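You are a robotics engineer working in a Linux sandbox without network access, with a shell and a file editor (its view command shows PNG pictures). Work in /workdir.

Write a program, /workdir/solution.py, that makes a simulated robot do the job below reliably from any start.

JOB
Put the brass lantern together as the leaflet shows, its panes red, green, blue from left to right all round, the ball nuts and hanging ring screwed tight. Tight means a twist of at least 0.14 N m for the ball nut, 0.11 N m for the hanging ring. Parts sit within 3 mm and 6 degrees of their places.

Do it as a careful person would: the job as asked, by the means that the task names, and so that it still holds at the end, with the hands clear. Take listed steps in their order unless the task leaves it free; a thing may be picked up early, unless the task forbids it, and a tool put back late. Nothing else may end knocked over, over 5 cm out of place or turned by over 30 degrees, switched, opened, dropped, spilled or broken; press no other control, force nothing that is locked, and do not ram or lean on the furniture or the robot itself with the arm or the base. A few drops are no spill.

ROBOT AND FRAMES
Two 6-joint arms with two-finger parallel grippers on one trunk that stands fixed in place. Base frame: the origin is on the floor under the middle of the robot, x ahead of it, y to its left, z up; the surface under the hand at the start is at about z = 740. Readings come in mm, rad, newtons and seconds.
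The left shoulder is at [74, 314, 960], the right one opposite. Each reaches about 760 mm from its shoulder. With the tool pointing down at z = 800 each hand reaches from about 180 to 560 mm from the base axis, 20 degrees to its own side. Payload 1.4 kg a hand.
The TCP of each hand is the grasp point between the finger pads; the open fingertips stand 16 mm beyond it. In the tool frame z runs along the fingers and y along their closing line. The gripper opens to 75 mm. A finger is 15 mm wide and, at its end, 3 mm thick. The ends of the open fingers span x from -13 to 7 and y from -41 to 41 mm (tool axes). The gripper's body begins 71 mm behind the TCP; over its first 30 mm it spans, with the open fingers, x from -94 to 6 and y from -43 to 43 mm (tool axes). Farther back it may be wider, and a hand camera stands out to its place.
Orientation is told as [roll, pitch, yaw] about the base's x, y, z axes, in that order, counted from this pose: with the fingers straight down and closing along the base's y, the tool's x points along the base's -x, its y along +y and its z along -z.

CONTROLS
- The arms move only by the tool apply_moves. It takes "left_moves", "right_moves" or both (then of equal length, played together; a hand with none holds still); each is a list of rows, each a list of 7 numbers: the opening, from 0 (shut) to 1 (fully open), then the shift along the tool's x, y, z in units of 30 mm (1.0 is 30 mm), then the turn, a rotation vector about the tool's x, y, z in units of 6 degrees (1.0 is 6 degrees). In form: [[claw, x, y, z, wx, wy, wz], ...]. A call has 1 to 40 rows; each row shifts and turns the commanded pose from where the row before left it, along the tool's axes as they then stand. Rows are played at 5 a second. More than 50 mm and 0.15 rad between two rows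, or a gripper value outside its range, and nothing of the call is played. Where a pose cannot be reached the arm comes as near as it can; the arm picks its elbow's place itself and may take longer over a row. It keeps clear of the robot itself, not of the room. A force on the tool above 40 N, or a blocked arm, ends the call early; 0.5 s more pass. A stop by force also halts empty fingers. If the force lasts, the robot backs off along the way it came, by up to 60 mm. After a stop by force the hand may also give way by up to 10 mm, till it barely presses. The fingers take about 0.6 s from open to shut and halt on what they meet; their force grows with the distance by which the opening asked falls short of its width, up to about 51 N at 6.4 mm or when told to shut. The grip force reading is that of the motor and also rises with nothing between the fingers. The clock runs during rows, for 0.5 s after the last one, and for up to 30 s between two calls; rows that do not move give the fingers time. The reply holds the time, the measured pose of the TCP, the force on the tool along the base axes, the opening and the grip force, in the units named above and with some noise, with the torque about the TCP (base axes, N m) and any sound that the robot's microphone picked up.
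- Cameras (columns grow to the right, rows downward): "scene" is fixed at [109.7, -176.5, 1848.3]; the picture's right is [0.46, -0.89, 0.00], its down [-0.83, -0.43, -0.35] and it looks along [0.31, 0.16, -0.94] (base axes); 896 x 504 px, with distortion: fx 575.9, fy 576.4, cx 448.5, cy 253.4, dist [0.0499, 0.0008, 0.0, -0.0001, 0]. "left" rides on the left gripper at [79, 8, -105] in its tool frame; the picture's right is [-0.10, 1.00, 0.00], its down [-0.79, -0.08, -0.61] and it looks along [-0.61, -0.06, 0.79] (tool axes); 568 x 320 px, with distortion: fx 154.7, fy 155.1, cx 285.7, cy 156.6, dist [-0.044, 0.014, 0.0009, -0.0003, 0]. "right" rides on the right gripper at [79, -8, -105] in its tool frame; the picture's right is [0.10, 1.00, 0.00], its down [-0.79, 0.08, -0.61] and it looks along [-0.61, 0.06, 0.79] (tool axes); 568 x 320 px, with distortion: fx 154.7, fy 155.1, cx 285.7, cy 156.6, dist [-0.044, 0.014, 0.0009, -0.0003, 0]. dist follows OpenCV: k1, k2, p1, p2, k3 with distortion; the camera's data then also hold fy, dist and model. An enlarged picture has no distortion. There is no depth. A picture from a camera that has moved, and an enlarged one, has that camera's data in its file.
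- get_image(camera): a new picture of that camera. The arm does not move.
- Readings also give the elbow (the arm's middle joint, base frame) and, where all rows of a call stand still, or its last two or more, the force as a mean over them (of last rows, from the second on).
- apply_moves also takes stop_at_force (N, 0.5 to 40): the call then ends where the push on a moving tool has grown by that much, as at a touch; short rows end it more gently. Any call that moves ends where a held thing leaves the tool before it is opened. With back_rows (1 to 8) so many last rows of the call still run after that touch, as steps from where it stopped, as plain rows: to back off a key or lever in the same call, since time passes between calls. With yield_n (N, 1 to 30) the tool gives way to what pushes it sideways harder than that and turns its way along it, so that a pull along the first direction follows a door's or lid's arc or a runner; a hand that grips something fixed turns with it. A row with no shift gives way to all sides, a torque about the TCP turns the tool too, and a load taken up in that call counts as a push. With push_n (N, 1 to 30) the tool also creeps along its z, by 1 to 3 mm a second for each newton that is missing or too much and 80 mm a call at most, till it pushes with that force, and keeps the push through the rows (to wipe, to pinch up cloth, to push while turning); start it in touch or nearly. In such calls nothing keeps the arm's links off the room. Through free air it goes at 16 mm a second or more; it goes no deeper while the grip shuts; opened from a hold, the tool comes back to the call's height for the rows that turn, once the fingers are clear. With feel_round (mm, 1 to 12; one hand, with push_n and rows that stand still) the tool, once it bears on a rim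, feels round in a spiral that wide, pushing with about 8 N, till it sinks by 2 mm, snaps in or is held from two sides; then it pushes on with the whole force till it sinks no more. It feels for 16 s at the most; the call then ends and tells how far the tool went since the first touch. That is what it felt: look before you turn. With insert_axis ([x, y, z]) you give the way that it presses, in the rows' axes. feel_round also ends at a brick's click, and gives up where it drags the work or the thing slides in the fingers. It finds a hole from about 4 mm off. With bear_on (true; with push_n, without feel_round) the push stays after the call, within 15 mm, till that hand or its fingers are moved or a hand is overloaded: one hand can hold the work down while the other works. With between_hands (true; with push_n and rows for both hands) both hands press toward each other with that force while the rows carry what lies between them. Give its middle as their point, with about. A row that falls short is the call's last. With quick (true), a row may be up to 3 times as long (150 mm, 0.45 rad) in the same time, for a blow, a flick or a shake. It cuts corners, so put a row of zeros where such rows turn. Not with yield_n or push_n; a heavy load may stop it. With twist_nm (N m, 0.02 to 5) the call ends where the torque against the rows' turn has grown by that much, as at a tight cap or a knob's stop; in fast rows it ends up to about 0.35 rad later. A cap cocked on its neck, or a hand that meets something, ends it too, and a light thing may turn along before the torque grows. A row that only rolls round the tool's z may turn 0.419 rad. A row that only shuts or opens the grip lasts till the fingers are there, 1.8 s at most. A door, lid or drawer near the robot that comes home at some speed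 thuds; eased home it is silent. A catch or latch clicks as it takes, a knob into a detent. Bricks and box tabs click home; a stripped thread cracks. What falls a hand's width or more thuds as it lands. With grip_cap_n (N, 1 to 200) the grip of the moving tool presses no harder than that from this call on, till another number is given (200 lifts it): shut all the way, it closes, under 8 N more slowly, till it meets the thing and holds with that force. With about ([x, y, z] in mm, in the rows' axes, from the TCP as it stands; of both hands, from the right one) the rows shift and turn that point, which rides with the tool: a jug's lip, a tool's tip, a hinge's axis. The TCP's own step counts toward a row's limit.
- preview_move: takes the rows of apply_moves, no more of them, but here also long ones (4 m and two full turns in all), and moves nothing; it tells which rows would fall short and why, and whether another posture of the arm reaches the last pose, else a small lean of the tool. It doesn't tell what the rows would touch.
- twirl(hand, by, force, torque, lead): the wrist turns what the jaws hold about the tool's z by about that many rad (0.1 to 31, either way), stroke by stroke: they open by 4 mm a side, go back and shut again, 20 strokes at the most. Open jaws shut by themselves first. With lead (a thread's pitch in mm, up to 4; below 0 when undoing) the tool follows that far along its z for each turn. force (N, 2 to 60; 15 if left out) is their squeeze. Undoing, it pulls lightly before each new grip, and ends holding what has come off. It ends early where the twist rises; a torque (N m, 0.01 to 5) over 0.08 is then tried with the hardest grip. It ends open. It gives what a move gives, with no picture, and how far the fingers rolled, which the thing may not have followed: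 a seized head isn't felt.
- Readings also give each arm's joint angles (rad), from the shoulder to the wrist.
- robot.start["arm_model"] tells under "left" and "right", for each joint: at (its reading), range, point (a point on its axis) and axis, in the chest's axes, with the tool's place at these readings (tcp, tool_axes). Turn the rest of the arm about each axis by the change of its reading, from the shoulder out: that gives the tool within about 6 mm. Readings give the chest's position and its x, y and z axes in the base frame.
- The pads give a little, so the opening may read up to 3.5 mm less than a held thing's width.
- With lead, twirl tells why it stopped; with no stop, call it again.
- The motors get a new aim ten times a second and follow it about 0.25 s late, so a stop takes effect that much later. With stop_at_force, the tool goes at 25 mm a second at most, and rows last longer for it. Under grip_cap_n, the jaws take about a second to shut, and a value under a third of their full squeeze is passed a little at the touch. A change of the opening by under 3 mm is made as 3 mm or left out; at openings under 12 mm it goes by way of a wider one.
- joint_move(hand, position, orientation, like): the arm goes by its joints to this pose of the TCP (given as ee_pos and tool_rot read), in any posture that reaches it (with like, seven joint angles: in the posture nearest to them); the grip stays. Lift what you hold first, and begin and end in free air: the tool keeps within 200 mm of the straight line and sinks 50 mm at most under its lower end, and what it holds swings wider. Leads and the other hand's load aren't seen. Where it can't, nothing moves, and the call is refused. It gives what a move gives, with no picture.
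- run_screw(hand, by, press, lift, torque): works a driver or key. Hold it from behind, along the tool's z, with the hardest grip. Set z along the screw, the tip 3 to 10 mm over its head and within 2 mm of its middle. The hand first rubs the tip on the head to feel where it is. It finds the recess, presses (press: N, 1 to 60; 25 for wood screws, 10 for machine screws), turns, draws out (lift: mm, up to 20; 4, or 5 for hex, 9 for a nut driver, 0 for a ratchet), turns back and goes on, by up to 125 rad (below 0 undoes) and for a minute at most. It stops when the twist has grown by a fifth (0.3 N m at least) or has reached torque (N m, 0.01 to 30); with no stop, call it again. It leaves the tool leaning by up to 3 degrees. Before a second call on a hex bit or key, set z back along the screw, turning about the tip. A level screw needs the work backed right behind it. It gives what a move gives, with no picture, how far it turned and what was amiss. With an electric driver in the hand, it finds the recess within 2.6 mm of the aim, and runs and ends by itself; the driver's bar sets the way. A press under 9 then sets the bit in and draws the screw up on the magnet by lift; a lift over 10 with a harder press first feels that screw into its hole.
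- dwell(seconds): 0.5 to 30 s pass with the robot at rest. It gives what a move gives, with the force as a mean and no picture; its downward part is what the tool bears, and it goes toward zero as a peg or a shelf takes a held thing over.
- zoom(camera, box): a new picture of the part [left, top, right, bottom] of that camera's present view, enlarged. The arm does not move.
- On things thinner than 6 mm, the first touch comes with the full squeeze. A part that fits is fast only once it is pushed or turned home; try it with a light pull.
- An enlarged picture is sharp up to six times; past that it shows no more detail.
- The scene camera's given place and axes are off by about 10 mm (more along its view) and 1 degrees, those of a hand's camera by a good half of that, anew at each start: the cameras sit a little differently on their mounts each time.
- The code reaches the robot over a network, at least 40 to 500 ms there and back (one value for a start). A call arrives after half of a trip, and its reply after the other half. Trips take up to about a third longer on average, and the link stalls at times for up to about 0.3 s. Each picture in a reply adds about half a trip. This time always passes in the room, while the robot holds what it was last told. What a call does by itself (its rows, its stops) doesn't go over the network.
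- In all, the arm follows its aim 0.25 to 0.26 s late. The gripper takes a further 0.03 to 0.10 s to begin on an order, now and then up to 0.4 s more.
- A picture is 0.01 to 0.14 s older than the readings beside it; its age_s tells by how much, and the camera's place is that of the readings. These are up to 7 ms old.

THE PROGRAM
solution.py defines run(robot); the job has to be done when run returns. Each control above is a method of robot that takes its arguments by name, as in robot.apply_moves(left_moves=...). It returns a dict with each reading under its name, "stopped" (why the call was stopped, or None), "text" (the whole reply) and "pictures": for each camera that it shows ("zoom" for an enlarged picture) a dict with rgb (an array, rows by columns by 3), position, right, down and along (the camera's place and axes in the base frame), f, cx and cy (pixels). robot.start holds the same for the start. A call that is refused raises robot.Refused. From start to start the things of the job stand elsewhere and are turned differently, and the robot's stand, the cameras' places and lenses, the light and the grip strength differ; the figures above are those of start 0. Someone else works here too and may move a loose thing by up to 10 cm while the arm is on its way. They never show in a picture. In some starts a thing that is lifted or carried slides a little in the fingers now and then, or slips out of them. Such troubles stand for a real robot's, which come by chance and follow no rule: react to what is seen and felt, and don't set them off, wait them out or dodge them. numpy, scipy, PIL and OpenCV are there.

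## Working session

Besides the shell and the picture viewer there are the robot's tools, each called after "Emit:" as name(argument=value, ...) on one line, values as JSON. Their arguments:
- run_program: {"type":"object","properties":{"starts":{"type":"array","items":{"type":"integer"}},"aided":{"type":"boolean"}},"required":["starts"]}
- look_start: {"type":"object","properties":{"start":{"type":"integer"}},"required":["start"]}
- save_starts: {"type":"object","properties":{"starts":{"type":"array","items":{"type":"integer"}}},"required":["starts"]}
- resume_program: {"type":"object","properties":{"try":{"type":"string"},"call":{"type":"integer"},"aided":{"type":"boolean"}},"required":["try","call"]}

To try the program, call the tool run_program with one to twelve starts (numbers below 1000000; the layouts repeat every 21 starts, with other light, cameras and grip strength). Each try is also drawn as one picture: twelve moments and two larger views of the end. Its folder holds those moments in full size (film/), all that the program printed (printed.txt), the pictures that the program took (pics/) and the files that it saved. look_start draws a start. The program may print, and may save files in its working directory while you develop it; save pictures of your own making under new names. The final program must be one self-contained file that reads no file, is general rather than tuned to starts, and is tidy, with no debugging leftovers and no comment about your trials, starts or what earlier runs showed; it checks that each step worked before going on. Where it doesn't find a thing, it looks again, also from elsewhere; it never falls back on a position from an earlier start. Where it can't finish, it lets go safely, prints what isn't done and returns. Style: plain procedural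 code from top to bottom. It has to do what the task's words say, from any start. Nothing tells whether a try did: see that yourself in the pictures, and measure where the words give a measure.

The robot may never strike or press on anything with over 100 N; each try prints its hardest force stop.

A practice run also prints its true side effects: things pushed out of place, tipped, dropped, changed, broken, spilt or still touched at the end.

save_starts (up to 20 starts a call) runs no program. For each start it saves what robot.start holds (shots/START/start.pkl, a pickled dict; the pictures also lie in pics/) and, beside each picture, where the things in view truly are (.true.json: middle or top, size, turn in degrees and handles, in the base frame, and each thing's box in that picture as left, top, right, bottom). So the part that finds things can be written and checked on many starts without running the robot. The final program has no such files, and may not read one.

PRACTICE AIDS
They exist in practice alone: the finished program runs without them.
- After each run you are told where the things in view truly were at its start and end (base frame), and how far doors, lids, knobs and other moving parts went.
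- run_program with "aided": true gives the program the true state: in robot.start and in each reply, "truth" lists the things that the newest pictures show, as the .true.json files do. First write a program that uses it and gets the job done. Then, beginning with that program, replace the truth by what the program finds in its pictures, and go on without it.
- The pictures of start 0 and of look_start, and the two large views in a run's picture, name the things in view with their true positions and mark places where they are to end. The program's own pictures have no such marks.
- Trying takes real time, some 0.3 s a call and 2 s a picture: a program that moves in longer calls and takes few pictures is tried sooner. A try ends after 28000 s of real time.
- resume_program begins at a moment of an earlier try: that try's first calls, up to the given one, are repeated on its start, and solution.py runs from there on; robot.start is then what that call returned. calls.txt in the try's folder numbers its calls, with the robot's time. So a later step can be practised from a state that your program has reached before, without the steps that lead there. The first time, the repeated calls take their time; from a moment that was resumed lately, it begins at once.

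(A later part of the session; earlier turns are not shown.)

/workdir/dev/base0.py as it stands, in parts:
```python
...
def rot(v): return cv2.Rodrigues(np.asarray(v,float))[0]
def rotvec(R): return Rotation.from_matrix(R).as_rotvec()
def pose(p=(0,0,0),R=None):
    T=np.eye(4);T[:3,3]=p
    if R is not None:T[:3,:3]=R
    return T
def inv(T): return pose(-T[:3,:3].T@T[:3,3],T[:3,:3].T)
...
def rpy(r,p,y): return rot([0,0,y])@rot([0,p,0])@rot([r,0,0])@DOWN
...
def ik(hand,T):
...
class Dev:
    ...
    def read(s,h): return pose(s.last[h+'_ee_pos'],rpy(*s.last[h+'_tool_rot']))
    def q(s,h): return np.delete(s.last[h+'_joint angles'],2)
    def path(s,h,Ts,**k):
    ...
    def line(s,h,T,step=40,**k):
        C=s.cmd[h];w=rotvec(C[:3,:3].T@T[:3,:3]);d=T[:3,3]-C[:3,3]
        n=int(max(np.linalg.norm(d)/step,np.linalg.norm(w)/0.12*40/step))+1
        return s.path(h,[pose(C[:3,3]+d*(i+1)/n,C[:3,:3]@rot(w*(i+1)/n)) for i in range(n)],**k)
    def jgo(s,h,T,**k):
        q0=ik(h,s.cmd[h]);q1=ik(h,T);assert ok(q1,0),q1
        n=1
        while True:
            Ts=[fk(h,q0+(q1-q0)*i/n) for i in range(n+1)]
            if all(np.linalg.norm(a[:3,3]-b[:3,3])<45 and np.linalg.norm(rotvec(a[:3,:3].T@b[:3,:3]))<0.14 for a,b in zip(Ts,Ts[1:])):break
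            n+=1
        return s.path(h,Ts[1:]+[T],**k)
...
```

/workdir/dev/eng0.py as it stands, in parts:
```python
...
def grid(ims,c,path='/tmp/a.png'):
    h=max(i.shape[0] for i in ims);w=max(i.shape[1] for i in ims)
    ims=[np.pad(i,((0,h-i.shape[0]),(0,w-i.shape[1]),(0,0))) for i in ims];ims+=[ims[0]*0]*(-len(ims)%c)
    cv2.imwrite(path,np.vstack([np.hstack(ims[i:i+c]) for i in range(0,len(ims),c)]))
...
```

```bash
cd /workdir; cat dev/eng0.py; cat dev/dog.py; cat dev/e2.py
```

```text
from base0 import *
from scipy.spatial import Delaunay
def mesh(V,F,crease=0.3):
    V=np.asarray(V,float);F=np.asarray(F)
    _,first,same=np.unique(V.round(4)+0.0,axis=0,return_index=True,return_inverse=True)
    F=first[same.ravel()][F]
    N=np.cross(V[F[:,1]]-V[F[:,0]],V[F[:,2]]-V[F[:,0]]);A=np.linalg.norm(N,axis=1)
    F,N=F[A>1e-9],N[A>1e-9]/A[A>1e-9,None]
    seen={};E=[]
    for i,f in enumerate(F):
        for a,b in zip(f,np.roll(f,-1)):
            j=seen.get((b,a))
            if j is not None and N[i]@N[j]<0.99999:E.append((a,b,i,j))
            seen[a,b]=i
    E=np.array(E)
    return dict(tri=V[F],edge=V[E[:,:2]],normals=N[E[:,2:]],sharp=(N[E[:,2]]*N[E[:,3]]).sum(1)<np.cos(crease))
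def bands(K,n):
    k,i=np.mgrid[:K-1,:n].reshape(2,-1);a,b=k*n+i,k*n+(i+1)%n
    return np.vstack([np.c_[a,b,b+n],np.c_[a,b+n,a+n]])
def lathe(profile,n=24,crease=0.5,phase=0):
    a=np.arange(n)*2*np.pi/n+phase
    return mesh([(r*np.cos(t),r*np.sin(t),z) for r,z in profile for t in a],bands(len(profile),n),crease)
def prism(poly,z0,z1,cap=None):
    poly=np.asarray(poly,float);n=len(poly)
    if cap is None:cap=[(0,i,i+1) for i in range(1,n-1)]
    cap=np.array(cap)
    return mesh([(*p,z) for z in(z0,z1) for p in poly],np.vstack([bands(2,n),cap+n,cap[:,::-1]]))
def box(lo,hi): return prism([(lo[0],lo[1]),(hi[0],lo[1]),(hi[0],hi[1]),(lo[0],hi[1])],lo[2],hi[2])
def moved(m,T): return dict(tri=app(T,m['tri']),edge=app(T,m['edge']),normals=m['normals']@T[:3,:3].T,sharp=m['sharp'])
def join(*ms): return {k:np.concatenate([m[k] for m in ms]) for k in ms[0]}
def rz(a,p=(0,0,0)): return pose(p,rot([0,0,a]))
def twist(x): return pose(x[:3],rot(x[3:6]))
def make_view(P):
    img=P['rgb'];K=np.array([[P['f'],0,P['cx']],[0,P.get('fy') or P['f'],P['cy']],[0,0,1.]])
    if P.get('dist') is not None: img=cv2.undistort(img,K,np.array(P['dist'],float))
    lg=np.log(cv2.GaussianBlur(img.astype(np.float32),(0,0),0.7)+25)
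    mean=lg.mean(2,keepdims=True)
    return dict(rgb=img,K=K,feat=mean+2*(lg-mean),given=campose(P),cam=P.get('cam'))
def project(K,X): return X[...,:2]/X[...,2:]*[K[0,0],K[1,1]]+K[:2,2]
def hidden(X,tri,slack=0.6):
    det=np.einsum('ij,ij->i',tri[:,0],np.cross(tri[:,1],tri[:,2]));keep=(det<-1e-6)&(tri[:,:,2].max(1)>0)
    t=tri[keep];det=det[keep,None]
    X=(X*(1-slack/np.linalg.norm(X,axis=1,keepdims=True))).astype(np.float32)
    a,b,c=(X@(np.cross(t[:,i],t[:,(i+1)%3])/det).T.astype(np.float32) for i in range(3))
    return ((np.minimum(np.minimum(a,b),c)>0)&(a+b+c>1)).any(1)
def outline(view,m,T,tri,step=5.):
    """visible edge samples of model m at camera-from-model T"""
    eye=inv(T)[:3,3];front=np.einsum('ekj,ej->ek',m['normals'],eye-m['edge'][:,0])>0
    rim=front[:,0]!=front[:,1];E=app(T,m['edge'])
    idx=np.flatnonzero((rim|(m['sharp']&front.all(1)))&(E[:,:,2].min(1)>15))
    U=project(view['K'],E[idx]);length=np.minimum(np.linalg.norm(U[:,1]-U[:,0],axis=1),900)
    cum=np.r_[0,np.cumsum(length)];s=np.arange(step/2,cum[-1],step);k=np.searchsorted(cum,s,'right')-1
    t=(s-cum[k])/length[k];e=idx[k];X=E[e,0]+(E[e,1]-E[e,0])*t[:,None]
    u=project(view['K'],X);H,W=view['rgb'].shape[:2]
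    keep=(u>3).all(1)&(u<[W-4,H-4]).all(1)
    keep[keep]=~hidden(X[keep],tri)
    d=(U[k,1]-U[k,0]);d/=np.linalg.norm(d,axis=1,keepdims=True)
    n=np.c_[-d[:,1],d[:,0]]*np.where(front[e,0],1,-1)[:,None]
    return dict(e=e[keep],t=t[keep],X=app(inv(T),X[keep]),u=u[keep],n=n[keep],rim=rim[e][keep])
def profiles(img,u,n,R):
    s=np.arange(-R,R+1,dtype=np.float32);out=0
    for w in(-1.5,0,1.5):
        p=(u[:,None]+n[:,None]*s[None,:,None]+w*np.c_[n[:,1],-n[:,0]][:,None]).astype(np.float32)
        out=out+cv2.remap(img,p[...,0],p[...,1],cv2.INTER_LINEAR,borderMode=cv2.BORDER_REPLICATE)/3
    return out
def edges_near(view,o,R):
    p=profiles(view['feat'],o['u'],o['n'],R+2);g=np.linalg.norm(p[:,2:]-p[:,:-2],axis=2)
    a,b,c=g[:,:-2],g[:,1:-1],g[:,2:];peak=(b>a)&(b>=c)
    off=np.arange(-R,R+1)+np.where(peak,0.5*(a-c)/np.minimum(a-2*b+c,-1e-6),0)
    w=np.where(peak,b**2/(b**2+0.2**2),0)*(b>0.05)
    return off,w
def jac(K,X,n):
    """d(normal offset)/d(camera-frame twist)"""
    z=X[:,2:];g=np.c_[n*[K[0,0],K[1,1]]/z,-(n*[K[0,0],K[1,1]]*X[:,:2]).sum(1,keepdims=True)/z**2]
    return np.c_[g,np.cross(X,g)]
def assoc(off,w,d,sig):
    p=w*np.exp(-0.5*((off-d[:,None])/sig)**2);S=p.sum(1)
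    return (p*off).sum(1)/(S+1e-9)-d,S/(S+0.25)
def draw(view,items,scale=1,gamma=.7):
    img=cv2.resize((255*(view['rgb'][...,::-1]/255.)**gamma).astype(np.uint8),None,fx=scale,fy=scale,interpolation=cv2.INTER_CUBIC)
    tri=np.concatenate([app(T,m['tri']) for m,T in items])
    for m,T in items:
        o=outline(view,m,T,tri,4./scale)
        for u in ((o['u']+.5)*scale-.5).round().astype(int): img[u[1],u[0]]=(255,255,0)
    return img
def grid(ims,c,path='/tmp/a.png'):
    h=max(i.shape[0] for i in ims);w=max(i.shape[1] for i in ims)
    ims=[np.pad(i,((0,h-i.shape[0]),(0,w-i.shape[1]),(0,0))) for i in ims];ims+=[ims[0]*0]*(-len(ims)%c)
    cv2.imwrite(path,np.vstack([np.hstack(ims[i:i+c]) for i in range(0,len(ims),c)]))
def frame_model(p):
    z1,R2,z2,z3,R4,z4,ap_o,ap_i,so,si,half,sl,top,Rs,rs,ri,ro,zr,zf,R1=p
    base=lathe([(0,0),(R1,0),(R1,z1),(R2,z2),(R2,z3),(R4,z4),(R4,zf),(0,zf)],6,0.3)
    t=np.tan(np.pi/6);c,s=np.cos(np.pi/6),0.5
    hp=[(ap_o,-half),(so,-half),(so,-sl),(si,-sl),(si,-half),(ap_i,-half)]
    A=[(a*c-b*s,a*s+b*c) for a,b in hp]
    poly=[(ap_o/c,0)]+A+[(ap_i/c,0)]+[(x,-y) for x,y in A[::-1]]
    half_cap=[(0,1,3),(1,2,3),(0,3,4),(0,4,7),(4,5,6),(4,6,7)]
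    cap=half_cap+[tuple((14-i)%14 for i in f[::-1]) for f in half_cap]
    post=prism(poly,zf,top,cap)
    stud=moved(lathe([(0,top),(rs,top),(rs,156.),(rs-1,157),(0,157)],12,0.6),pose([Rs,0,0]))
    seat=lathe([(ri,zf),(ro,zf),(ro,zr),(ri,zr),(ri,zf)],32)
    return join(base,seat,*[moved(post,rz(k*np.pi/3)) for k in range(6)],*[moved(stud,rz(k*2*np.pi/3)) for k in range(3)])
FP=np.array([4,70,14,20,76,25,61,49,58.3,51.7,21,27,138,64,3,24,27,34,26,80.])
PANE=box([-26,-2.5,-55],[26,2.5,55])
def tpose(t,z=None):
    c=list(t['centre'])
    if z is not None:c[2]=z
    return rz(np.radians(t['yaw']),c)
def coarse(view,items,R=40,angles=np.radians(np.arange(-6,6.1,1.5))):
    """camera rotation that best lays the outlines on the picture's edges"""
    f=cv2.GaussianBlur(view['feat'],(0,0),.8);gx=cv2.Sobel(f,cv2.CV_32F,1,0)/4;gy=cv2.Sobel(f,cv2.CV_32F,0,1)/4
    maps=[]
    for a in np.arange(8)*np.pi/8:
        g=np.linalg.norm(gx*np.cos(a)+gy*np.sin(a),axis=2);m=np.linalg.norm(gx,axis=2)**2+np.linalg.norm(gy,axis=2)**2
        e=(g**2/(m+1e-6))**3*m/(m+.12**2);e=cv2.GaussianBlur(e.astype(np.float32),(0,0),1.2);maps.append(np.pad(e-cv2.blur(e,(25,25)),R+60))
    tri=np.concatenate([app(T,m['tri']) for m,T in items]);O=[outline(view,m,T,tri,8) for m,T in items]
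    X=np.concatenate([app(T,o['X']) for o,(m,T) in zip(O,items)]);n=np.concatenate([o['n'] for o in O]);b=np.round(np.arctan2(n[:,1],n[:,0])/np.pi*8).astype(int)%8
    c=unit(X.mean(0));best=(-1e9,)
    for a in angles:
      for sc in (.96,1,1.04):
        D=pose(X.mean(0)*(sc-1),rot(c*a));u=project(view['K'],app(D,X)).round().astype(int)+60;S=np.zeros((2*R+1,2*R+1),np.float32)
        for (x,y),k in zip(u,b):
            w=maps[k][y:y+2*R+1,x:x+2*R+1]
            if w.shape==S.shape:S+=w
        y,x=np.unravel_index(S.argmax(),S.shape)
        if S.max()>best[0]:
            c2=unit(np.linalg.solve(view['K'],[*(project(view['K'],c)+[x-R,y-R]),1]));best=(S.max(),pose(R=rot(np.cross(c,c2)))@D)
    return best[1]
def fitcam(view,items,sigs=(4,3,2,1.5,1,1)):
    D=np.eye(4)
    for sig in sigs:
        it=[(m,D@T) for m,T in items];tri=np.concatenate([app(T,m['tri']) for m,T in it]);O=[outline(view,m,T,tri) for m,T in it]
        o={k:np.concatenate([x[k] for x in O]) for k in('u','n')};X=np.concatenate([app(T,x['X']) for x,(m,T) in zip(O,it)])
        off,w=edges_near(view,o,int(3*sig)+2);J=jac(view['K'],X,o['n']);x=np.zeros(6)
        for _ in range(8):
            r,W=assoc(off,w,J@x,sig);x+=np.linalg.solve(J.T@(J*W[:,None])+np.diag([1e-2]*3+[1e2]*3),J.T@(W*r))
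        D=twist(x)@D
    return D,W.mean(),len(W)
import threading as _th, os as _os, signal as _sg, sys as _sys, faulthandler as _fh
_LIMIT=LIMIT
def _bark(*a): raise TimeoutError('watchdog')
try:
    _sg.signal(_sg.SIGALRM,_bark);_sg.alarm(_LIMIT)
except Exception as _e: print('no alarm',_e)
_fh.dump_traceback_later(_LIMIT+40,exit=True,file=open('hang.txt','w'))
CAL={'left':([-0.08,0.86,-0.02,4.07,-1.32,-0.66],[15.73,3.64,-0.31,0.28,-0.72,0.01]),'right':([-0.12,-0.01,0.47,-2.78,-0.77,-0.33],[-10.5,-2.74,1.3,-0.02,-0.27,-0.01])}
def BB(h):
    x=np.array(CAL[h][1]);B=pose([60,300*SIDE[h],960]);return B@pose(x[:3],rot(np.radians(x[3:])))@inv(B)
def toread(h,T):
    q=ik(h,inv(BB(h))@T)
    if q is None:return None
    q=q-np.radians(CAL[h][0])
    return fk(h,q) if ok(q,.02) else None
def run(robot):
    d=Dev(robot);rng=np.random.default_rng(1)
    TT=robot.start['truth'];home={h:d.cmd[h] for h in SIDE}
    HP=[[0,41,16],[0,-41,16],[-94,43,-71],[-94,-43,-71],[100,0,-105]]
    def zt(h,X,rad,tag):
        q=ik(h,d.read(h))+np.radians(CAL[h][0]);Tt=BB(h)@fk(h,q)
        d.zoom_at(h,app(d.read(h)@inv(Tt),X),rad,tag)
    def safe(h,T,zmin):
        q0=ik(h,d.cmd[h]);q=ik(h,T)
        return all(app(fk(h,q0+(q-q0)*a),HP)[:,2].min()>zmin and app(fk(h,q0+(q-q0)*a),HP)[:,0].max()<620 for a in np.linspace(0,1,10))
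    try:
        for t in TT:
            if not any(k in t['name'] for k in('cup','candle','dome','crown','nut','ring','frame')):continue
            h='left' if 'nut' in t['name'] or 'ring' in t['name'] else 'right';X=np.array(t['centre']);n=0
            if 'frame' in t['name']:h='left';X=X+[-55,32,60]
            for _ in range(2000):
                if n>=5:break
                T=toread(h,look_pose(h,X,rng.uniform(170,260),rng.uniform(-2,2),rng.uniform(-1.2,.2),rng.uniform(-.5,.5)))
                if T is None or not safe(h,T,(925 if 'frame' in t['name'] else 880)):continue
                if 'frame' not in t['name'] and (app(T,HP)[:,1]*SIDE[h]).min()<(60 if h=='left' else 180):continue
                n+=1;d.jgo(h,T);zt(h,X,35 if 'frame' in t['name'] else max(t['size'])*.65,t['name'])
            d.jgo(h,home[h])
        # the left gripper as the right camera sees it
        P=np.array([300,60,960]);d.jgo('right',toread('right',pose([300,-150,930],rpy(1.0,0,0)@rot([0,0,-1.2]))) if False else home['right'])
        for _ in range(2000):
            T=toread('right',look_pose('right',P+[20,0,50],270,rng.uniform(1,2),rng.uniform(-1.5,-1),0))
            if T is not None and safe('right',T,900):d.jgo('right',T);break
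        for r in ((0,0,0),(0,0,-1.57),(0,0,1.1),(0,0,-2.5),(-.9,0,0),(0,-.9,-1.57)):
            T=toread('left',pose(P+[0,30,0],rpy(*r)))
            if T is None:continue
            d.jgo('left',T)
            for v in (1,0) if r[2] in(0,-1.57) else (1,):
                d.grip('left',v);zt('right',P+[20,30,50],100,'hand')
            d.grip('left',1)
        d.jgo('right',home['right']);d.jgo('left',home['left'])
        h='left';a=np.radians(150);u=np.array([np.cos(a),np.sin(a),0]);post=np.array([530,-70,810.])+u*64
        R=rpy(0,-.9,a-np.pi);G=pose(post,R)
        d.jgo(h,toread(h,pose(post+u*90+[0,0,160],R)));d.line(h,toread(h,pose(post+u*50+[0,0,30],R)));d.grip(h,.6);d.line(h,toread(h,G),15);d.pic(h,None,'g');print(d.last['left_wrist_force'])
        r=d.grip(h,0,3);print(r['left_grip_width'],r['left_finger_force'],r['left_mean force'])
        r=d.line(h,toread(h,pose(post+[0,0,25],R)),5);r=robot.dwell(seconds=1);print('lift',r['left_mean force'],r['left_moment'],r['left_ee_pos']-d.cmd[h][:3,3]);d.zoom_at('scene',post,150,'g');print(d.pic(h,None,'g')['truth'][0])
        d.line(h,toread(h,G),5)
        r=d.line(h,toread(h,pose(post+[-230,0,0],R)),12);print(r['left_wrist_force']);print(d.pic(h,None,'g')['truth'][0])
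        r=d.line(h,toread(h,pose(post+[-230,80,0],R)),12);print(r['left_wrist_force']);print(d.pic(h,None,'g')['truth'][0])
        d.grip(h,.6);d.line(h,toread(h,pose(post+[-230,80,40]+u*40,R)));d.pic('scene')
    finally:d.save()
```

View /workdir/start0/pics/000_scene.png

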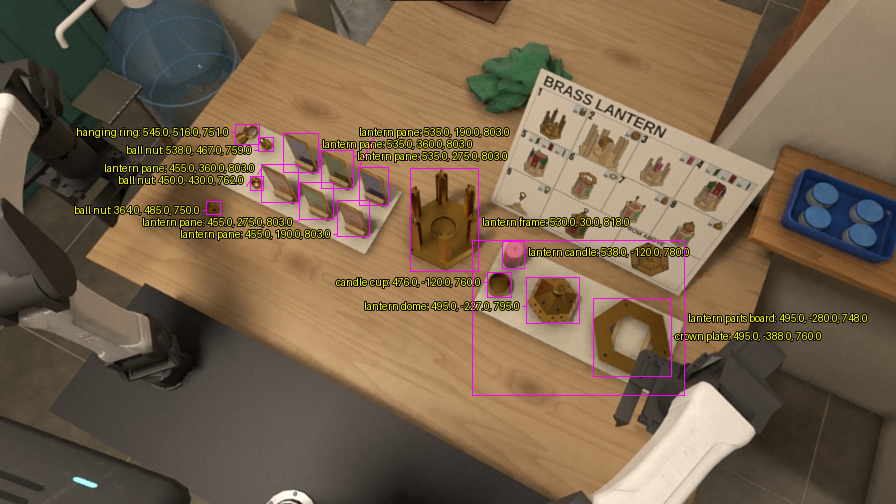

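```bash
cd /workdir/dev; cat > e3.py <<'EOF'
def run(robot):
    d=Dev(robot);out=[]
    def prev(h,T):
        D=inv(d.cmd[h])@T
        r=robot.preview_move(**{h+'_moves':[[1.,*map(float,D[:3,3]/30),*map(float,rotvec(D[:3,:3])/np.radians(6))]]})
        return r
    h='left'
    d.jgo(h,pose([330,150,950],rpy(0,0,0)))
    for i,(p,R) in enumerate([([240,0,827],rpy(0,-.97,-.4)),([330,0,827],rpy(0,-.97,-.4)),([240,100,810],rpy(0,-.45,0)),([240,0,810],rpy(0,-.45,0)),([200,0,900],rpy(0,0,0)),([150,0,900],rpy(0,0,0))]):
        r=prev(h,pose(p,R));print(p,ik(h,pose(p,R)),r['text'][:600]);
        if i==0:print(r.keys())
    # small steps
    T0=pose([320,100,960],rpy(0,0,0));d.jgo(h,T0)
    def rec(tag):out.append((tag,ik(h,d.cmd[h]),d.q(h),d.cmd[h].copy(),d.read(h),d.last['t'],d.last[h+'_wrist_force']))
    rec('go')
    for k in range(3):d.last=robot.dwell(seconds=1);rec('dwell')
    for ax in range(3):
        for s in [.5]*6+[-.5]*10+[2,2,-2,-2,2]:
            T=d.cmd[h].copy();T[ax,3]+=s;d.path(h,[T]);rec('s%d %.1f'%(ax,s))
    rng=np.random.default_rng(0)
    for k in range(25):
        T=pose(T0[:3,3]+rng.uniform(-30,30,3),rot(rng.uniform(-.2,.2,3))@T0[:3,:3]);d.line(h,T);rec('rand');d.last=robot.dwell(seconds=.5);rec('dwell')
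    pickle.dump(out,open('steps.pkl','wb'))
    print(d.last['text'])
EOF
(echo LIMIT=400; cat dog.py base0.py e3.py) > ../solution.py
python3 - <<'EOF'
import pickle,cv2,numpy as np,sys
sys.path.insert(0,'/workdir/dev')
from eng0 import *
L=pickle.load(open('/workdir/runs/005_start2/log.pkl','rb'))
grid([(255*(p['rgb'][...,::-1]/255.)**.6).astype(np.uint8) for p in L[33:42]],3)
EOF
```

```text
(no output)
```

Emit:
run_program(starts=[2])

```text
start 2: the program ran to its end; ended at 143 s after 124 calls; force stops 0; side effects: none; picture: runs/006_start2/film.png
truly, at the start (base frame, mm): lantern frame middle [530.0, -70.0, 818.0], turned -90.0 degrees; lantern pane middle [455.0, 260.0, 803.0], turned -90.0 degrees; lantern pane middle [455.0, 175.0, 803.0], turned -90.0 degrees; lantern pane middle [535.0, 260.0, 803.0], turned -90.0 degrees; lantern pane middle [455.0, 90.0, 803.0], turned -90.0 degrees; lantern pane middle [535.0, 175.0, 803.0], turned -90.0 degrees; lantern pane middle [535.0, 90.0, 803.0], turned -90.0 degrees; candle cup middle [454.0, -217.0, 760.0], turned -89.0 degrees; lantern candle middle [540.0, -215.0, 780.0], turned -89.0 degrees; crown plate middle [502.0, -484.0, 760.0], turned -89.0 degrees; lantern dome middle [499.0, -323.0, 795.0], turned -59.0 degrees; ball nut middle [468.0, 341.0, 759.0], turned -87.0 degrees; ball nut middle [423.0, 367.0, 759.0], turned -90.0 degrees; ball nut middle [602.0, 335.0, 751.0], turned 26.0 degrees; hanging ring middle [569.0, 378.0, 755.0], turned 145.0 degrees; lantern parts board middle [500.0, -376.0, 748.0], turned -89.0 degrees
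truly, at the end (base frame, mm): lantern frame middle [530.0, -70.0, 818.0], turned -90.0 degrees; lantern pane middle [455.0, 260.0, 803.0], turned -90.0 degrees; lantern pane middle [455.0, 175.0, 803.0], turned -90.0 degrees; lantern pane middle [535.0, 260.0, 803.0], turned -90.0 degrees; lantern pane middle [455.0, 90.0, 803.0], turned -90.0 degrees; lantern pane middle [535.0, 175.0, 803.0], turned -90.0 degrees; lantern pane middle [535.0, 90.0, 803.0], turned -90.0 degrees; candle cup middle [454.0, -217.0, 760.0], turned -89.0 degrees; lantern candle middle [540.0, -215.0, 780.0], turned -89.0 degrees; crown plate middle [502.0, -484.0, 760.0], turned -89.0 degrees; lantern dome middle [499.0, -323.0, 795.0], turned -59.0 degrees; ball nut middle [468.0, 341.0, 759.0], turned -87.0 degrees; ball nut middle [423.0, 367.0, 759.0], turned -90.0 degrees; ball nut middle [602.0, 335.0, 751.0], turned 26.0 degrees; hanging ring middle [569.0, 378.0, 755.0], turned 145.0 degrees; pane rack board middle [495.0, 230.0, 754.0], turned -90.0 degrees
[240, 0, 827] [ 1.28  0.2   2.57 -0.38  2.26  0.6 ] left hand would fall short: row 1 (row 1: the arm would meet the robot's body; short by 41.0 mm and 0.209 rad; no clear posture reaches the last pose from here; it does with the tool turned by [0.209, 0.489, 0.0] rad about the base axes)
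dict_keys(['stopped', 'text', 'left hand would fall short', 'pictures'])
[330, 0, 827] [ 0.99  0.32  2.45 -0.51  2.05  0.37] every row is in reach
[240, 100, 810] [0.94 0.09 2.47 0.3  1.93 0.89] every row is in reach
[240, 0, 810] [1.11 0.38 2.08 0.47 1.97 1.07] every row is in reach
[200, 0, 900] [1.02 0.34 1.74 1.06 1.57 1.02] every row is in reach
[150, 0, 900] [1.15 0.26 1.85 1.03 1.57 1.15] every row is in reach
t: 142.7
left_ee_pos: [309.5, 122.2, 916.9]
left_tool_rot: [0.049, -0.038, 0.147]
left_wrist_force: [3.0, -0.9, 0.1]
left_mean force: [3.25, -1.5, 0.33]
left_moment: [0.02, -0.01, 0.01]
left_grip_width: 75.0
left_finger_force: 0.0
left_joint angles: [0.56, 0.283, 0.0, 1.747, 1.114, 1.634, 0.709]
left_elbow: [139.0, 250.2, 1212.9]
right_ee_pos: [264.2, -453.7, 1010.1]
right_tool_rot: [-0.011, -0.002, -0.004]
right_wrist_force: [0.1, 0.0, -0.4]
right_mean force: [-0.29, -0.21, 0.08]
right_moment: [0.0, -0.02, 0.02]
right_grip_width: 75.0
right_finger_force: 0.0
right_joint angles: [-0.552, 0.075, 0.0, 1.628, 1.433, 1.578, -0.546]
right_elbow: [94.0, -321.0, 1223.2]
chest position: [-0.1, -0.1, 959.9]
chest axes: [[1.0, 0.0, 0.0], [0.0, 1.0, 0.0], [0.0, 0.0, 1.0]]
```

View /tmp/a.png

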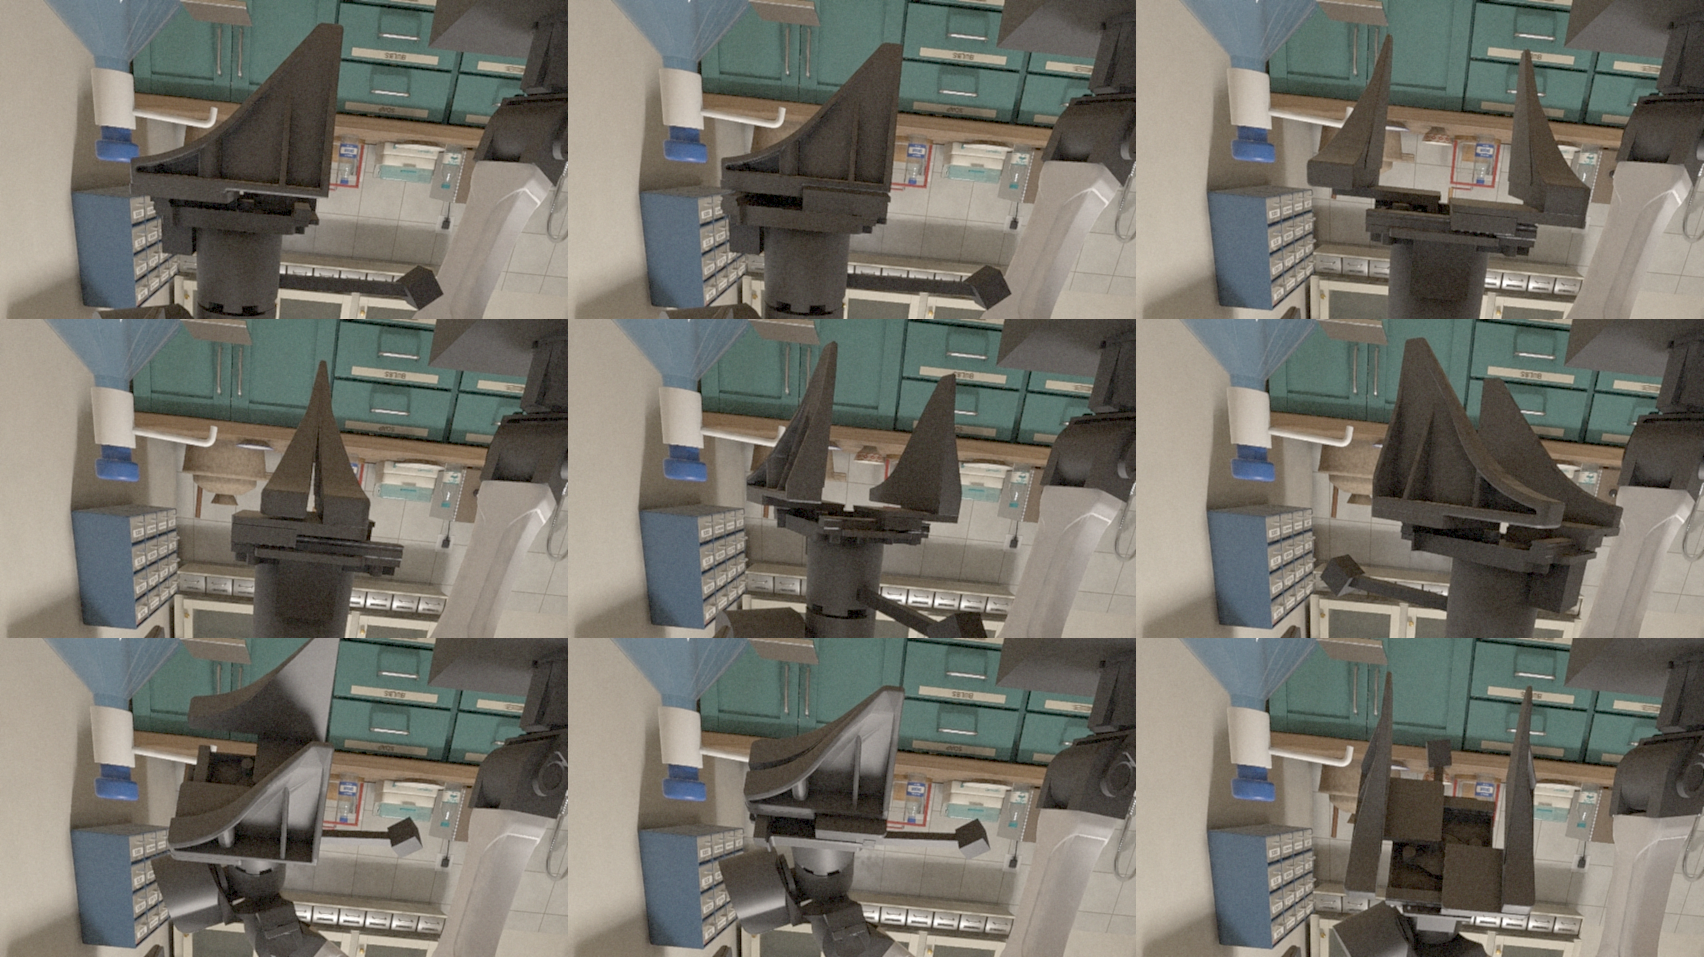

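```bash
cd /workdir/dev; cat > t6.py <<'EOF'
from base0 import *
o=pickle.load(open('../runs/006_start2/steps.pkl','rb'))
for tag,qc,q,C,R,t,f in o[:30]+o[46:80]+o[-12:]:
    print('%-8s t%.1f'%(tag,t),'dq(mrad)',((q-qc)*1000).round(0),'dp',R[:3,3]-C[:3,3],'p',R[:3,3],f)
EOF
python3 t6.py; grep -n "" ../runs/006_start2/calls.txt | sed -n 8,14p | cut -c1-250
```

```text
go       t5.9 dq(mrad) [ 1. -4.  7. -3. -4. -1.] dp [-1.6  0.  -0.4] p [318.4 100.  959.6] [-2.6, 2.3, -1.0]
dwell    t7.7 dq(mrad) [ 1. -4.  7. -3. -4. -1.] dp [-1.5  0.  -0.4] p [318.5 100.  959.6] [-2.7, 1.9, -0.7]
dwell    t9.5 dq(mrad) [ 1. -4.  7. -3. -4. -1.] dp [-1.5  0.  -0.4] p [318.5 100.  959.6] [-2.9, 1.6, -0.8]
dwell    t11.4 dq(mrad) [ 1. -2.  6. -3. -4. -1.] dp [-1.4  0.  -0.4] p [318.6 100.  959.6] [-2.8, 1.5, -0.3]
s0 0.5   t12.4 dq(mrad) [ 2. -3.  5. -1. -4. -0.] dp [-1.2 -0.5  0. ] p [319.3  99.5 960. ] [-3.3, 0.8, -1.9]
s0 0.5   t13.4 dq(mrad) [ 1. -0.  2.  1. -4.  1.] dp [-0.9 -0.7  0.1] p [320.1  99.3 960.1] [-2.9, 1.4, -0.8]
s0 0.5   t14.4 dq(mrad) [ 1. -2.  4.  0. -4.  1.] dp [-1.4 -0.7  0.1] p [320.1  99.3 960.1] [-2.5, 0.9, -0.9]
s0 0.5   t15.4 dq(mrad) [ 0. -2.  2.  2. -4.  0.] dp [-1.2 -0.3  0.4] p [320.8  99.7 960.4] [-2.9, 1.2, -1.5]
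s0 0.5   t16.5 dq(mrad) [ 1. -3.  5.  1. -4.  1.] dp [-1.6 -0.3  0.5] p [320.9  99.7 960.5] [-3.4, 1.6, -2.0]
s0 0.5   t17.5 dq(mrad) [ 2. -2.  2.  1. -4.  2.] dp [-1.5 -0.8  0.4] p [321.5  99.2 960.4] [-2.9, 0.7, -1.9]
s0 -0.5  t18.5 dq(mrad) [ 1. -0. -0.  2. -4.  1.] dp [-1.  -0.8  0.5] p [321.5  99.2 960.5] [-3.2, 1.8, -1.2]
s0 -0.5  t19.5 dq(mrad) [ 0.  1. -3.  3. -4.  0.] dp [-0.5 -0.8  0.5] p [321.5  99.2 960.5] [-2.6, 1.2, -1.1]
s0 -0.5  t20.5 dq(mrad) [-1.  1. -1.  3. -4. -1.] dp [-0.9  0.1 -0.2] p [320.6 100.1 959.8] [-2.7, 1.2, -2.5]
s0 -0.5  t21.6 dq(mrad) [ 1.  3. -0.  3. -4.  1.] dp [-0.9 -0.4 -0.5] p [320.1  99.6 959.5] [5.6, -2.3, 1.5]
s0 -0.5  t22.6 dq(mrad) [-0.  3.  2.  3. -4. -0.] dp [-1.2 -0.2 -0.6] p [319.3  99.8 959.4] [4.2, -2.9, 0.6]
s0 -0.5  t23.6 dq(mrad) [ 1.  3.  2.  2. -4. -1.] dp [-1.3  0.3 -1. ] p [318.7 100.3 959. ] [3.3, -1.5, 0.5]
s0 -0.5  t24.6 dq(mrad) [ 0.  5.  0.  3. -4. -2.] dp [-0.8  0.3 -1. ] p [318.7 100.3 959. ] [3.7, -1.9, 1.6]
s0 -0.5  t25.6 dq(mrad) [-0.  6. -2.  3. -4. -2.] dp [-0.3  0.3 -1. ] p [318.7 100.3 959. ] [2.3, -1.7, 1.1]
s0 -0.5  t26.6 dq(mrad) [-1.  4.  0.  2. -4. -3.] dp [-0.7  0.5 -1.1] p [317.8 100.5 958.9] [3.3, -1.3, 0.8]
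s0 -0.5  t27.6 dq(mrad) [ 0.  5. -2.  4. -4. -2.] dp [-0.6 -0.1 -0.8] p [317.4  99.9 959.2] [3.0, -0.3, 0.7]
s0 2.0   t28.7 dq(mrad) [ 3.  1. -3.  4. -4.  1.] dp [-1.2 -0.9  0.5] p [318.8  99.1 960.5] [-1.9, 2.4, -1.2]
s0 2.0   t29.7 dq(mrad) [ 2. -1.  1.  2. -4.  4.] dp [-1. -1.  0.] p [321.  99. 960.] [-4.3, 3.1, -2.3]
s0 -2.0  t30.7 dq(mrad) [ 1.  6. -7.  4. -4.  1.] dp [ 0.1 -1.2  0. ] p [320.1  98.8 960. ] [2.3, -0.6, 0.3]
s0 -2.0  t31.7 dq(mrad) [ 0.  3. -2.  4. -4.  0.] dp [-1.   0.2 -0.5] p [317.  100.2 959.5] [4.0, -2.3, 1.0]
s0 2.0   t32.7 dq(mrad) [ 3. -1.  0.  4. -4.  3.] dp [-1.4 -0.5  0.1] p [318.6  99.5 960.1] [-4.5, 3.2, -1.2]
s1 0.5   t33.8 dq(mrad) [ 0.  0. -1.  4. -4.  2.] dp [-1.1 -0.4  0. ] p [318.9 100.1 960. ] [-1.5, 0.9, -1.1]
s1 0.5   t34.8 dq(mrad) [ 1.  1. -3.  5. -4.  3.] dp [-1.1 -0.9  0. ] p [318.9 100.1 960. ] [-2.1, 1.6, -0.6]
s1 0.5   t35.8 dq(mrad) [ 3.  2. -4.  5. -4.  5.] dp [-1.1 -1.4  0. ] p [318.9 100.1 960. ] [-1.1, 0.0, -1.1]
s1 0.5   t36.8 dq(mrad) [ 2.  2. -2.  6. -4.  6.] dp [-1.2 -1.1  0.2] p [318.8 100.9 960.2] [1.7, -2.7, 0.7]
s1 0.5   t37.8 dq(mrad) [ 2.  5. -3.  6. -4.  3.] dp [-0.6 -1.  -0.2] p [319.4 101.5 959.8] [1.6, -1.4, 1.1]
s2 0.5   t55.1 dq(mrad) [ 3.  3. -1.  2. -4.  4.] dp [-0.7 -1.  -0.5] p [319.3  99.  960. ] [2.5, -0.7, 0.9]
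s2 0.5   t56.1 dq(mrad) [ 3.  3. -1.  1. -4.  4.] dp [-0.9 -1.1 -0.6] p [319.1  98.9 960.4] [1.3, -1.0, -1.4]
s2 0.5   t57.1 dq(mrad) [ 3.  3.  1.  1. -4.  4.] dp [-1.1 -1.1 -0.9] p [318.9  98.9 960.6] [-0.5, -0.4, -1.2]
s2 0.5   t58.1 dq(mrad) [ 3.  3. -6.  4. -4.  4.] dp [-0.3 -1.6  0.4] p [319.7  98.4 962.4] [-2.1, 1.3, -1.0]
s2 0.5   t59.1 dq(mrad) [ 3.  3. -4.  2. -4.  4.] dp [-0.3 -1.6 -0.1] p [319.7  98.4 962.4] [-1.7, 1.7, -0.8]
s2 0.5   t60.2 dq(mrad) [ 3.  3. -5.  4. -4.  4.] dp [-0.4 -1.4  0.3] p [319.6  98.6 963.3] [-0.8, 1.3, -1.3]
s2 -0.5  t61.2 dq(mrad) [ 3.  3. -2.  4. -4.  3.] dp [-1.2 -0.9 -0.4] p [318.8  99.1 962.1] [-4.0, 2.6, -1.4]
s2 -0.5  t62.2 dq(mrad) [ 1.  3. -6.  6. -4.  3.] dp [-0.7 -0.8  0.5] p [319.3  99.2 962.5] [-1.3, 0.1, -0.5]
s2 -0.5  t63.2 dq(mrad) [ 1.  3. -2.  6. -4.  3.] dp [-1.4 -0.5  0. ] p [318.6  99.5 961.5] [2.2, -1.1, 1.2]
s2 -0.5  t64.2 dq(mrad) [ 1.  3. -4.  6. -2.  3.] dp [-1.3 -0.3  0.4] p [318.7  99.7 961.4] [1.6, -2.1, -0.7]
s2 -0.5  t65.2 dq(mrad) [ 1.  3. -3.  5. -2.  3.] dp [-1.  -0.5  0. ] p [319.   99.5 960.5] [0.9, -0.9, 1.2]
s2 -0.5  t66.3 dq(mrad) [ 3.  3. -1.  4. -2.  4.] dp [-1.5 -0.9 -0.2] p [318.5  99.1 959.8] [2.9, -1.0, 1.7]
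s2 -0.5  t67.3 dq(mrad) [ 3.  3. -3.  6. -2.  4.] dp [-1.5 -0.9  0.3] p [318.5  99.1 959.8] [2.9, -1.1, 0.8]
s2 -0.5  t68.3 dq(mrad) [ 3.  3. -2.  4. -2.  4.] dp [-1.1 -1.1  0.1] p [318.9  98.9 959.1] [2.1, -1.8, 1.0]
s2 -0.5  t69.3 dq(mrad) [ 3.  3. -3.  6. -2.  4.] dp [-1.2 -1.1  0.6] p [318.8  98.9 959.1] [0.5, 0.2, 1.0]
s2 -0.5  t70.3 dq(mrad) [ 3.  5. -5.  6. -2.  4.] dp [-1.1 -1.2  0.4] p [318.9  98.8 958.4] [-0.6, 0.2, -0.3]
s2 2.0   t71.3 dq(mrad) [ 3.  5. -3.  2. -2.  4.] dp [-0.4 -1.5 -0.3] p [319.6  98.5 959.7] [-1.9, 1.3, -1.0]
s2 2.0   t72.4 dq(mrad) [ 1.  3.  1. -1. -2.  3.] dp [-0.6 -0.7 -1.2] p [319.4  99.3 960.8] [1.5, -0.8, -0.9]
s2 -2.0  t73.4 dq(mrad) [ 3.  3. -3.  4. -2.  3.] dp [-0.9 -0.7 -0.4] p [319.1  99.3 959.6] [1.5, -2.2, 1.7]
s2 -2.0  t74.4 dq(mrad) [ 1.  3. -5.  5. -2.  3.] dp [-0.6 -0.7  0.1] p [319.4  99.3 958.1] [0.2, -0.2, 0.7]
s2 2.0   t75.4 dq(mrad) [ 1.  3.  0.  0. -2.  3.] dp [-0.6 -0.6 -1. ] p [319.4  99.4 959. ] [-2.8, 1.2, -2.9]
rand     t76.8 dq(mrad) [ 1.  1. -3.  5.  3.  3.] dp [ 0.08 -0.19  0.54] p [328.3  86.  933. ] [-2.0, 1.9, 1.3]
dwell    t78.1 dq(mrad) [ 1.  1. -3.  5.  3.  2.] dp [-0.02  0.11  0.44] p [328.2  86.3 932.9] [-0.8, 0.3, 1.0]
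rand     t80.0 dq(mrad) [ -1. -14.  29. -65. -13.  16.] dp [ 5.9  -7.07 -6.12] p [332.3 106.7 956.5] [-2.4, 2.4, 0.2]
dwell    t81.2 dq(mrad) [ -1. -14.  29. -65. -13.  16.] dp [ 6.   -7.07 -6.02] p [332.4 106.7 956.6] [-2.9, 1.9, -1.5]
rand     t82.9 dq(mrad) [ -5. -16.  31. -29.  -6.   8.] dp [ 0.06  0.48 -2.28] p [341.5  72.5 971.5] [7.5, -5.5, 1.2]
dwell    t84.2 dq(mrad) [ -5. -16.  31. -27.  -6.   7.] dp [-0.04  0.68 -2.48] p [341.4  72.7 971.3] [3.2, -2.3, 0.8]
rand     t85.4 dq(mrad) [ -8.  -3.  13. -15. -14.   2.] dp [ 0.32  0.34 -1.6 ] p [308.3  95.7 930.1] [5.9, -3.6, -0.2]
dwell    t86.7 dq(mrad) [ -8.  -5.  16. -16. -12.   2.] dp [-0.08  0.44 -2.  ] p [307.9  95.8 929.7] [1.3, -1.2, -0.8]
rand     t88.1 dq(mrad) [ -22.  -83.  171. -183.  -56.  -17.] dp [  4.58  -4.22 -16.03] p [331.5  88.8 973.8] [-6.1, 4.5, -4.1]
dwell    t89.4 dq(mrad) [ -22.  -84.  171. -183.  -57.  -16.] dp [  4.58  -4.42 -15.93] p [331.5  88.6 973.9] [-3.1, 2.6, -1.8]
rand     t90.7 dq(mrad) [ -16.  -51.  120. -120.  -51.    4.] dp [ -3.31  -2.14 -13.31] p [328.   91.2 924.8] [3.6, -3.1, 0.3]
dwell    t92.0 dq(mrad) [ -16.  -51.  120. -118.  -51.    4.] dp [ -3.51  -2.04 -13.31] p [327.8  91.3 924.8] [2.9, -2.7, 0.1]
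rand     t93.2 dq(mrad) [ -27.  -61.  144. -128.  -53.   -8.] dp [ -3.15   1.93 -16.24] p [316.  125.3 969.8] [0.3, -0.3, -1.8]
rand     t128.4 dq(mrad) [ -26.  -76.  158. -131.  -58.  -16.] dp [ -4.38   2.53 -12.15] p [331.1 103.3 973.6] [-1.6, 0.3, -0.7]
dwell    t129.7 dq(mrad) [ -28.  -70.  153. -125.  -58.  -16.] dp [ -4.18   2.63 -12.15] p [331.3 103.4 973.6] [-3.1, 0.8, -1.5]
rand     t131.1 dq(mrad) [ -25.  -66.  134. -118.  -61.   -7.] dp [ -4.26   1.08 -12.46] p [306.4  96.9 975.5] [5.8, -4.0, 1.3]
dwell    t132.4 dq(mrad) [ -24.  -68.  136. -120.  -61.   -7.] dp [ -4.96   0.68 -12.56] p [305.7  96.5 975.4] [2.4, -2.9, 1.2]
rand     t133.7 dq(mrad) [ -17.  -47.  114. -113.  -59.    0.] dp [-3.09 -2.25 -9.97] p [340.2  81.3 927.5] [-5.2, 3.5, -1.5]
dwell    t134.9 dq(mrad) [ -17.  -47.  115. -115.  -57.    0.] dp [ -2.79  -1.95 -10.67] p [340.5  81.6 926.8] [-2.5, 2.0, 0.2]
rand     t136.2 dq(mrad) [ -23.  -53.  128. -120.  -62.   -4.] dp [ -3.28  -0.53 -12.11] p [335.3 103.1 935.2] [-6.2, 2.7, -2.4]
dwell    t137.5 dq(mrad) [ -23.  -53.  128. -120.  -62.   -4.] dp [ -3.18  -0.53 -12.01] p [335.4 103.1 935.3] [-2.3, 1.3, -0.5]
rand     t138.7 dq(mrad) [ -20.  -71.  155. -130.  -61.   -9.] dp [ -4.04  -0.16 -12.06] p [343.5  92.  951.1] [-6.8, 3.4, -1.5]
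dwell    t140.0 dq(mrad) [ -20.  -71.  155. -130.  -61.   -9.] dp [ -4.04  -0.26 -11.96] p [343.5  91.9 951.2] [-4.1, 2.2, -1.3]
rand     t141.4 dq(mrad) [ -17.  -44.  117. -123.  -60.   -4.] dp [ -4.49  -2.5  -15.68] p [309.9 122.1 916.9] [5.2, -3.2, 0.1]
dwell    t142.7 dq(mrad) [ -17.  -44.  117. -121.  -60.   -4.] dp [ -4.89  -2.4  -15.68] p [309.5 122.2 916.9] [3.0, -0.9, 0.1]
8:8 5.9 s apply_moves
9:9 7.7 s dwell
10:10 9.5 s dwell
11:11 11.4 s dwell
12:12 12.4 s apply_moves
13:13 13.4 s apply_moves
14:14 14.4 s apply_moves
```

```bash
cd /workdir/dev; python3 - <<'EOF'
from base0 import *
o=pickle.load(open('../runs/006_start2/steps.pkl','rb'))
for tag,qc,q,C,R,t,f in o[67:80:2]: print(tag,qc,q)
Q=np.array([x[2] for x in o[:67]])
for j in range(6):print(j,np.unique(Q[:,j]).round(4).tolist())
EOF
cat t3.py; cat t4.py | head -20; sed -n 70,82p ../runs/006_start2/calls.txt
```

```text
rand [0.49 0.4  1.57 1.17 1.34 0.65] [0.49 0.4  1.57 1.18 1.34 0.65]
rand [0.6  0.56 1.23 1.55 1.66 0.41] [0.6  0.54 1.26 1.49 1.65 0.43]
rand [0.53 0.55 1.18 1.47 1.38 0.54] [0.53 0.53 1.22 1.44 1.38 0.55]
rand [0.53 0.31 1.68 1.13 1.41 0.59] [0.52 0.31 1.69 1.11 1.39 0.59]
rand [0.63 0.58 1.07 1.67 1.68 0.7 ] [0.61 0.5  1.24 1.49 1.62 0.68]
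rand [0.62 0.47 1.41 1.32 1.64 0.54] [0.6  0.42 1.53 1.2  1.59 0.55]
rand [0.51 0.31 1.45 1.38 1.51 0.43] [0.48 0.25 1.59 1.25 1.45 0.43]
0 [0.578, 0.579, 0.581, 0.583, 0.585, 0.586, 0.588]
1 [0.349, 0.351, 0.353, 0.354, 0.356, 0.358, 0.36, 0.361, 0.363]
2 [1.468, 1.471, 1.473, 1.477, 1.478, 1.48, 1.482, 1.484, 1.485, 1.487, 1.489, 1.491, 1.492, 1.496]
3 [1.299, 1.3, 1.302, 1.304, 1.306, 1.307, 1.309, 1.312, 1.314, 1.316, 1.318]
4 [1.567, 1.569]
5 [0.579, 0.581, 0.583, 0.585, 0.586, 0.588]
from eng0 import *
from scipy.optimize import least_squares
L=pickle.load(open('../runs/004_start2/log.pkl','rb'))
p,ids,Ts=pickle.load(open('fit2.pkl','rb'))
def torques(h,q):
    c=chain(h,q);ms=[(1,[0,0,132],1.2),(2,[122,0,40],1.),(3,[20,0,-50],.45),(4,[0,0,-20],.35),(5,[0,0,-50],.7)]
    out=np.zeros(6)
    for j in range(1,6):
        ax=c[j][:3,[2,1,1,1,0,2][j]]*(SIDE[h] if j>3 else 1)
        for k,x,m in ms:
            if k>=j: out[j]+=np.cross(app(c[k],x)-c[j][:3,3],[0,0,-9.81e-3*m])@ax
    return out
for h in SIDE:
    D=[]
    for i,T in zip(ids,Ts):
        if L[i]['cam']!=h:continue
        st=L[i]['state'];R=pose(st[h+'_ee_pos'],rpy(*st[h+'_tool_rot']));G=campose(L[i]);D.append((inv(R)@G,G,inv(T),np.delete(st[h+'_joint angles'],2),R))
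    M=pose(np.mean([d[0][:3,3] for d in D],0),Rotation.from_matrix([d[0][:3,:3] for d in D]).mean().as_matrix());print(repr(M[:3,3].round(3).tolist()),M[:3,:3].round(5).tolist(),np.std([d[0][:3,3] for d in D],0))
    D=[(ik(h,G@inv(M)),C,q) for _,G,C,q,R in D];print('q diff',np.std([a-c for a,b,c in D],0)*1000)
    for name,sc in (('off',np.r_[[3]*6,[5]*3,[.6]*3,[1e-3]*6,[1e-3]*6,[1e-3]*6]),('off+flex',np.r_[[3]*6,[5]*3,[.6]*3,[1]*6,[1e-3]*6,[1e-3]*6]),('off+gain',np.r_[[3]*6,[5]*3,[.6]*3,[1e-3]*6,[1]*6,[1e-3]*6]),('off+base',np.r_[[3]*6,[5]*3,[.6]*3,[1e-3]*6,[1e-3]*6,[5]*3,[1]*3]),('all',np.r_[[3]*6,[5]*3,[.6]*3,[1]*6,[1]*6,[5]*3,[1]*3])):
        def res(x):
            out=[]
            for q,C,_ in D:
                B=pose([60,300*SIDE[h],960]);B=B@pose(x[24:27],rot(np.radians(x[27:30])))@inv(B)
                E=inv(C)@B@fk(h,q+np.radians(x[:6]+x[12:18]*torques(h,q)+x[18:24]*(q-[0,.3,1.4,1,1.57,0])))@M@pose(x[6:9],rot(np.radians(x[9:12])))
                out.append(np.r_[E[:3,3],np.degrees(rotvec(E[:3,:3]))*5])
            return np.r_[np.ravel(out),x/sc*.5]
        r=least_squares(res,np.zeros(30),loss='soft_l1');e=r.fun[:-30].reshape(-1,6)
        print(h,name,'rms',e.std(0)/[1,1,1,5,5,5],'\n   ',r.x.reshape(-1,6).round(2).tolist())
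from sfit import *
import json
src=open('e2.py').read().split('def run')[0];exec(src)
L=pickle.load(open('../runs/005_start2/log.pkl','rb'))
ms={h:[] for h in SIDE}
for s in range(20):
    st=pickle.load(open(f'../shots/{s}/start.pkl','rb'))
    for h in SIDE:ms[h].append(mount(st,h))
M0={h:pose(np.mean([m[:3,3] for m in ms[h]],0),Rotation.from_matrix([m[:3,:3] for m in ms[h]]).mean().as_matrix()) for h in SIDE}
MC={'left':[1.84,-3.39,4.12,-0.39,-0.26,-0.24],'right':[3.44,-3.19,7.11,0.25,0.22,0.02]}
MO={'left':pose([79.167, 7.344, -104.429],np.array([[-0.09834, -0.78762, -0.60826], [0.99515, -0.07705, -0.06113], [0.00128, -0.61133, 0.79138]])),'right':pose([78.69, -7.299, -104.467],np.array([[0.09636, -0.78789, -0.60823], [0.99535, 0.0763, 0.05885], [4e-05, -0.61107, 0.79158]]))}
def truetool(h,G): return BB(h)@fk(h,ik(h,G)+np.radians(CAL[h][0]))
def truecam(P):
    h=P['cam'];return truetool(h,campose(P)@inv(MO[h]))@MO[h]@pose(MC[h][:3],rot(np.radians(MC[h][3:])))
if __name__=='__main__':
  for h in SIDE:print(M0[h].round(4).tolist(),np.std([m[:3,3] for m in ms[h]],0))
  g=lambda x:(255*(x/255.)**.65).astype(np.uint8)
  grid([cv2.resize(g(L[i]['rgb'][::-1,::-1,::-1])[60:280,174:394],None,fx=2.5,fy=2.5,interpolation=cv2.INTER_CUBIC) for i in (29,21,32)],3,'/tmp/b.png')
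  # the gripper, resampled onto the tool's own planes
  ims=[]
70 71.3 s apply_moves
71 72.4 s apply_moves
72 73.4 s apply_moves
73 74.4 s apply_moves
74 75.4 s apply_moves
75 76.8 s apply_moves
76 78.1 s dwell
77 80.0 s apply_moves
78 81.2 s dwell
79 82.9 s apply_moves
80 84.2 s dwell
81 85.4 s apply_moves
82 86.7 s dwell
```

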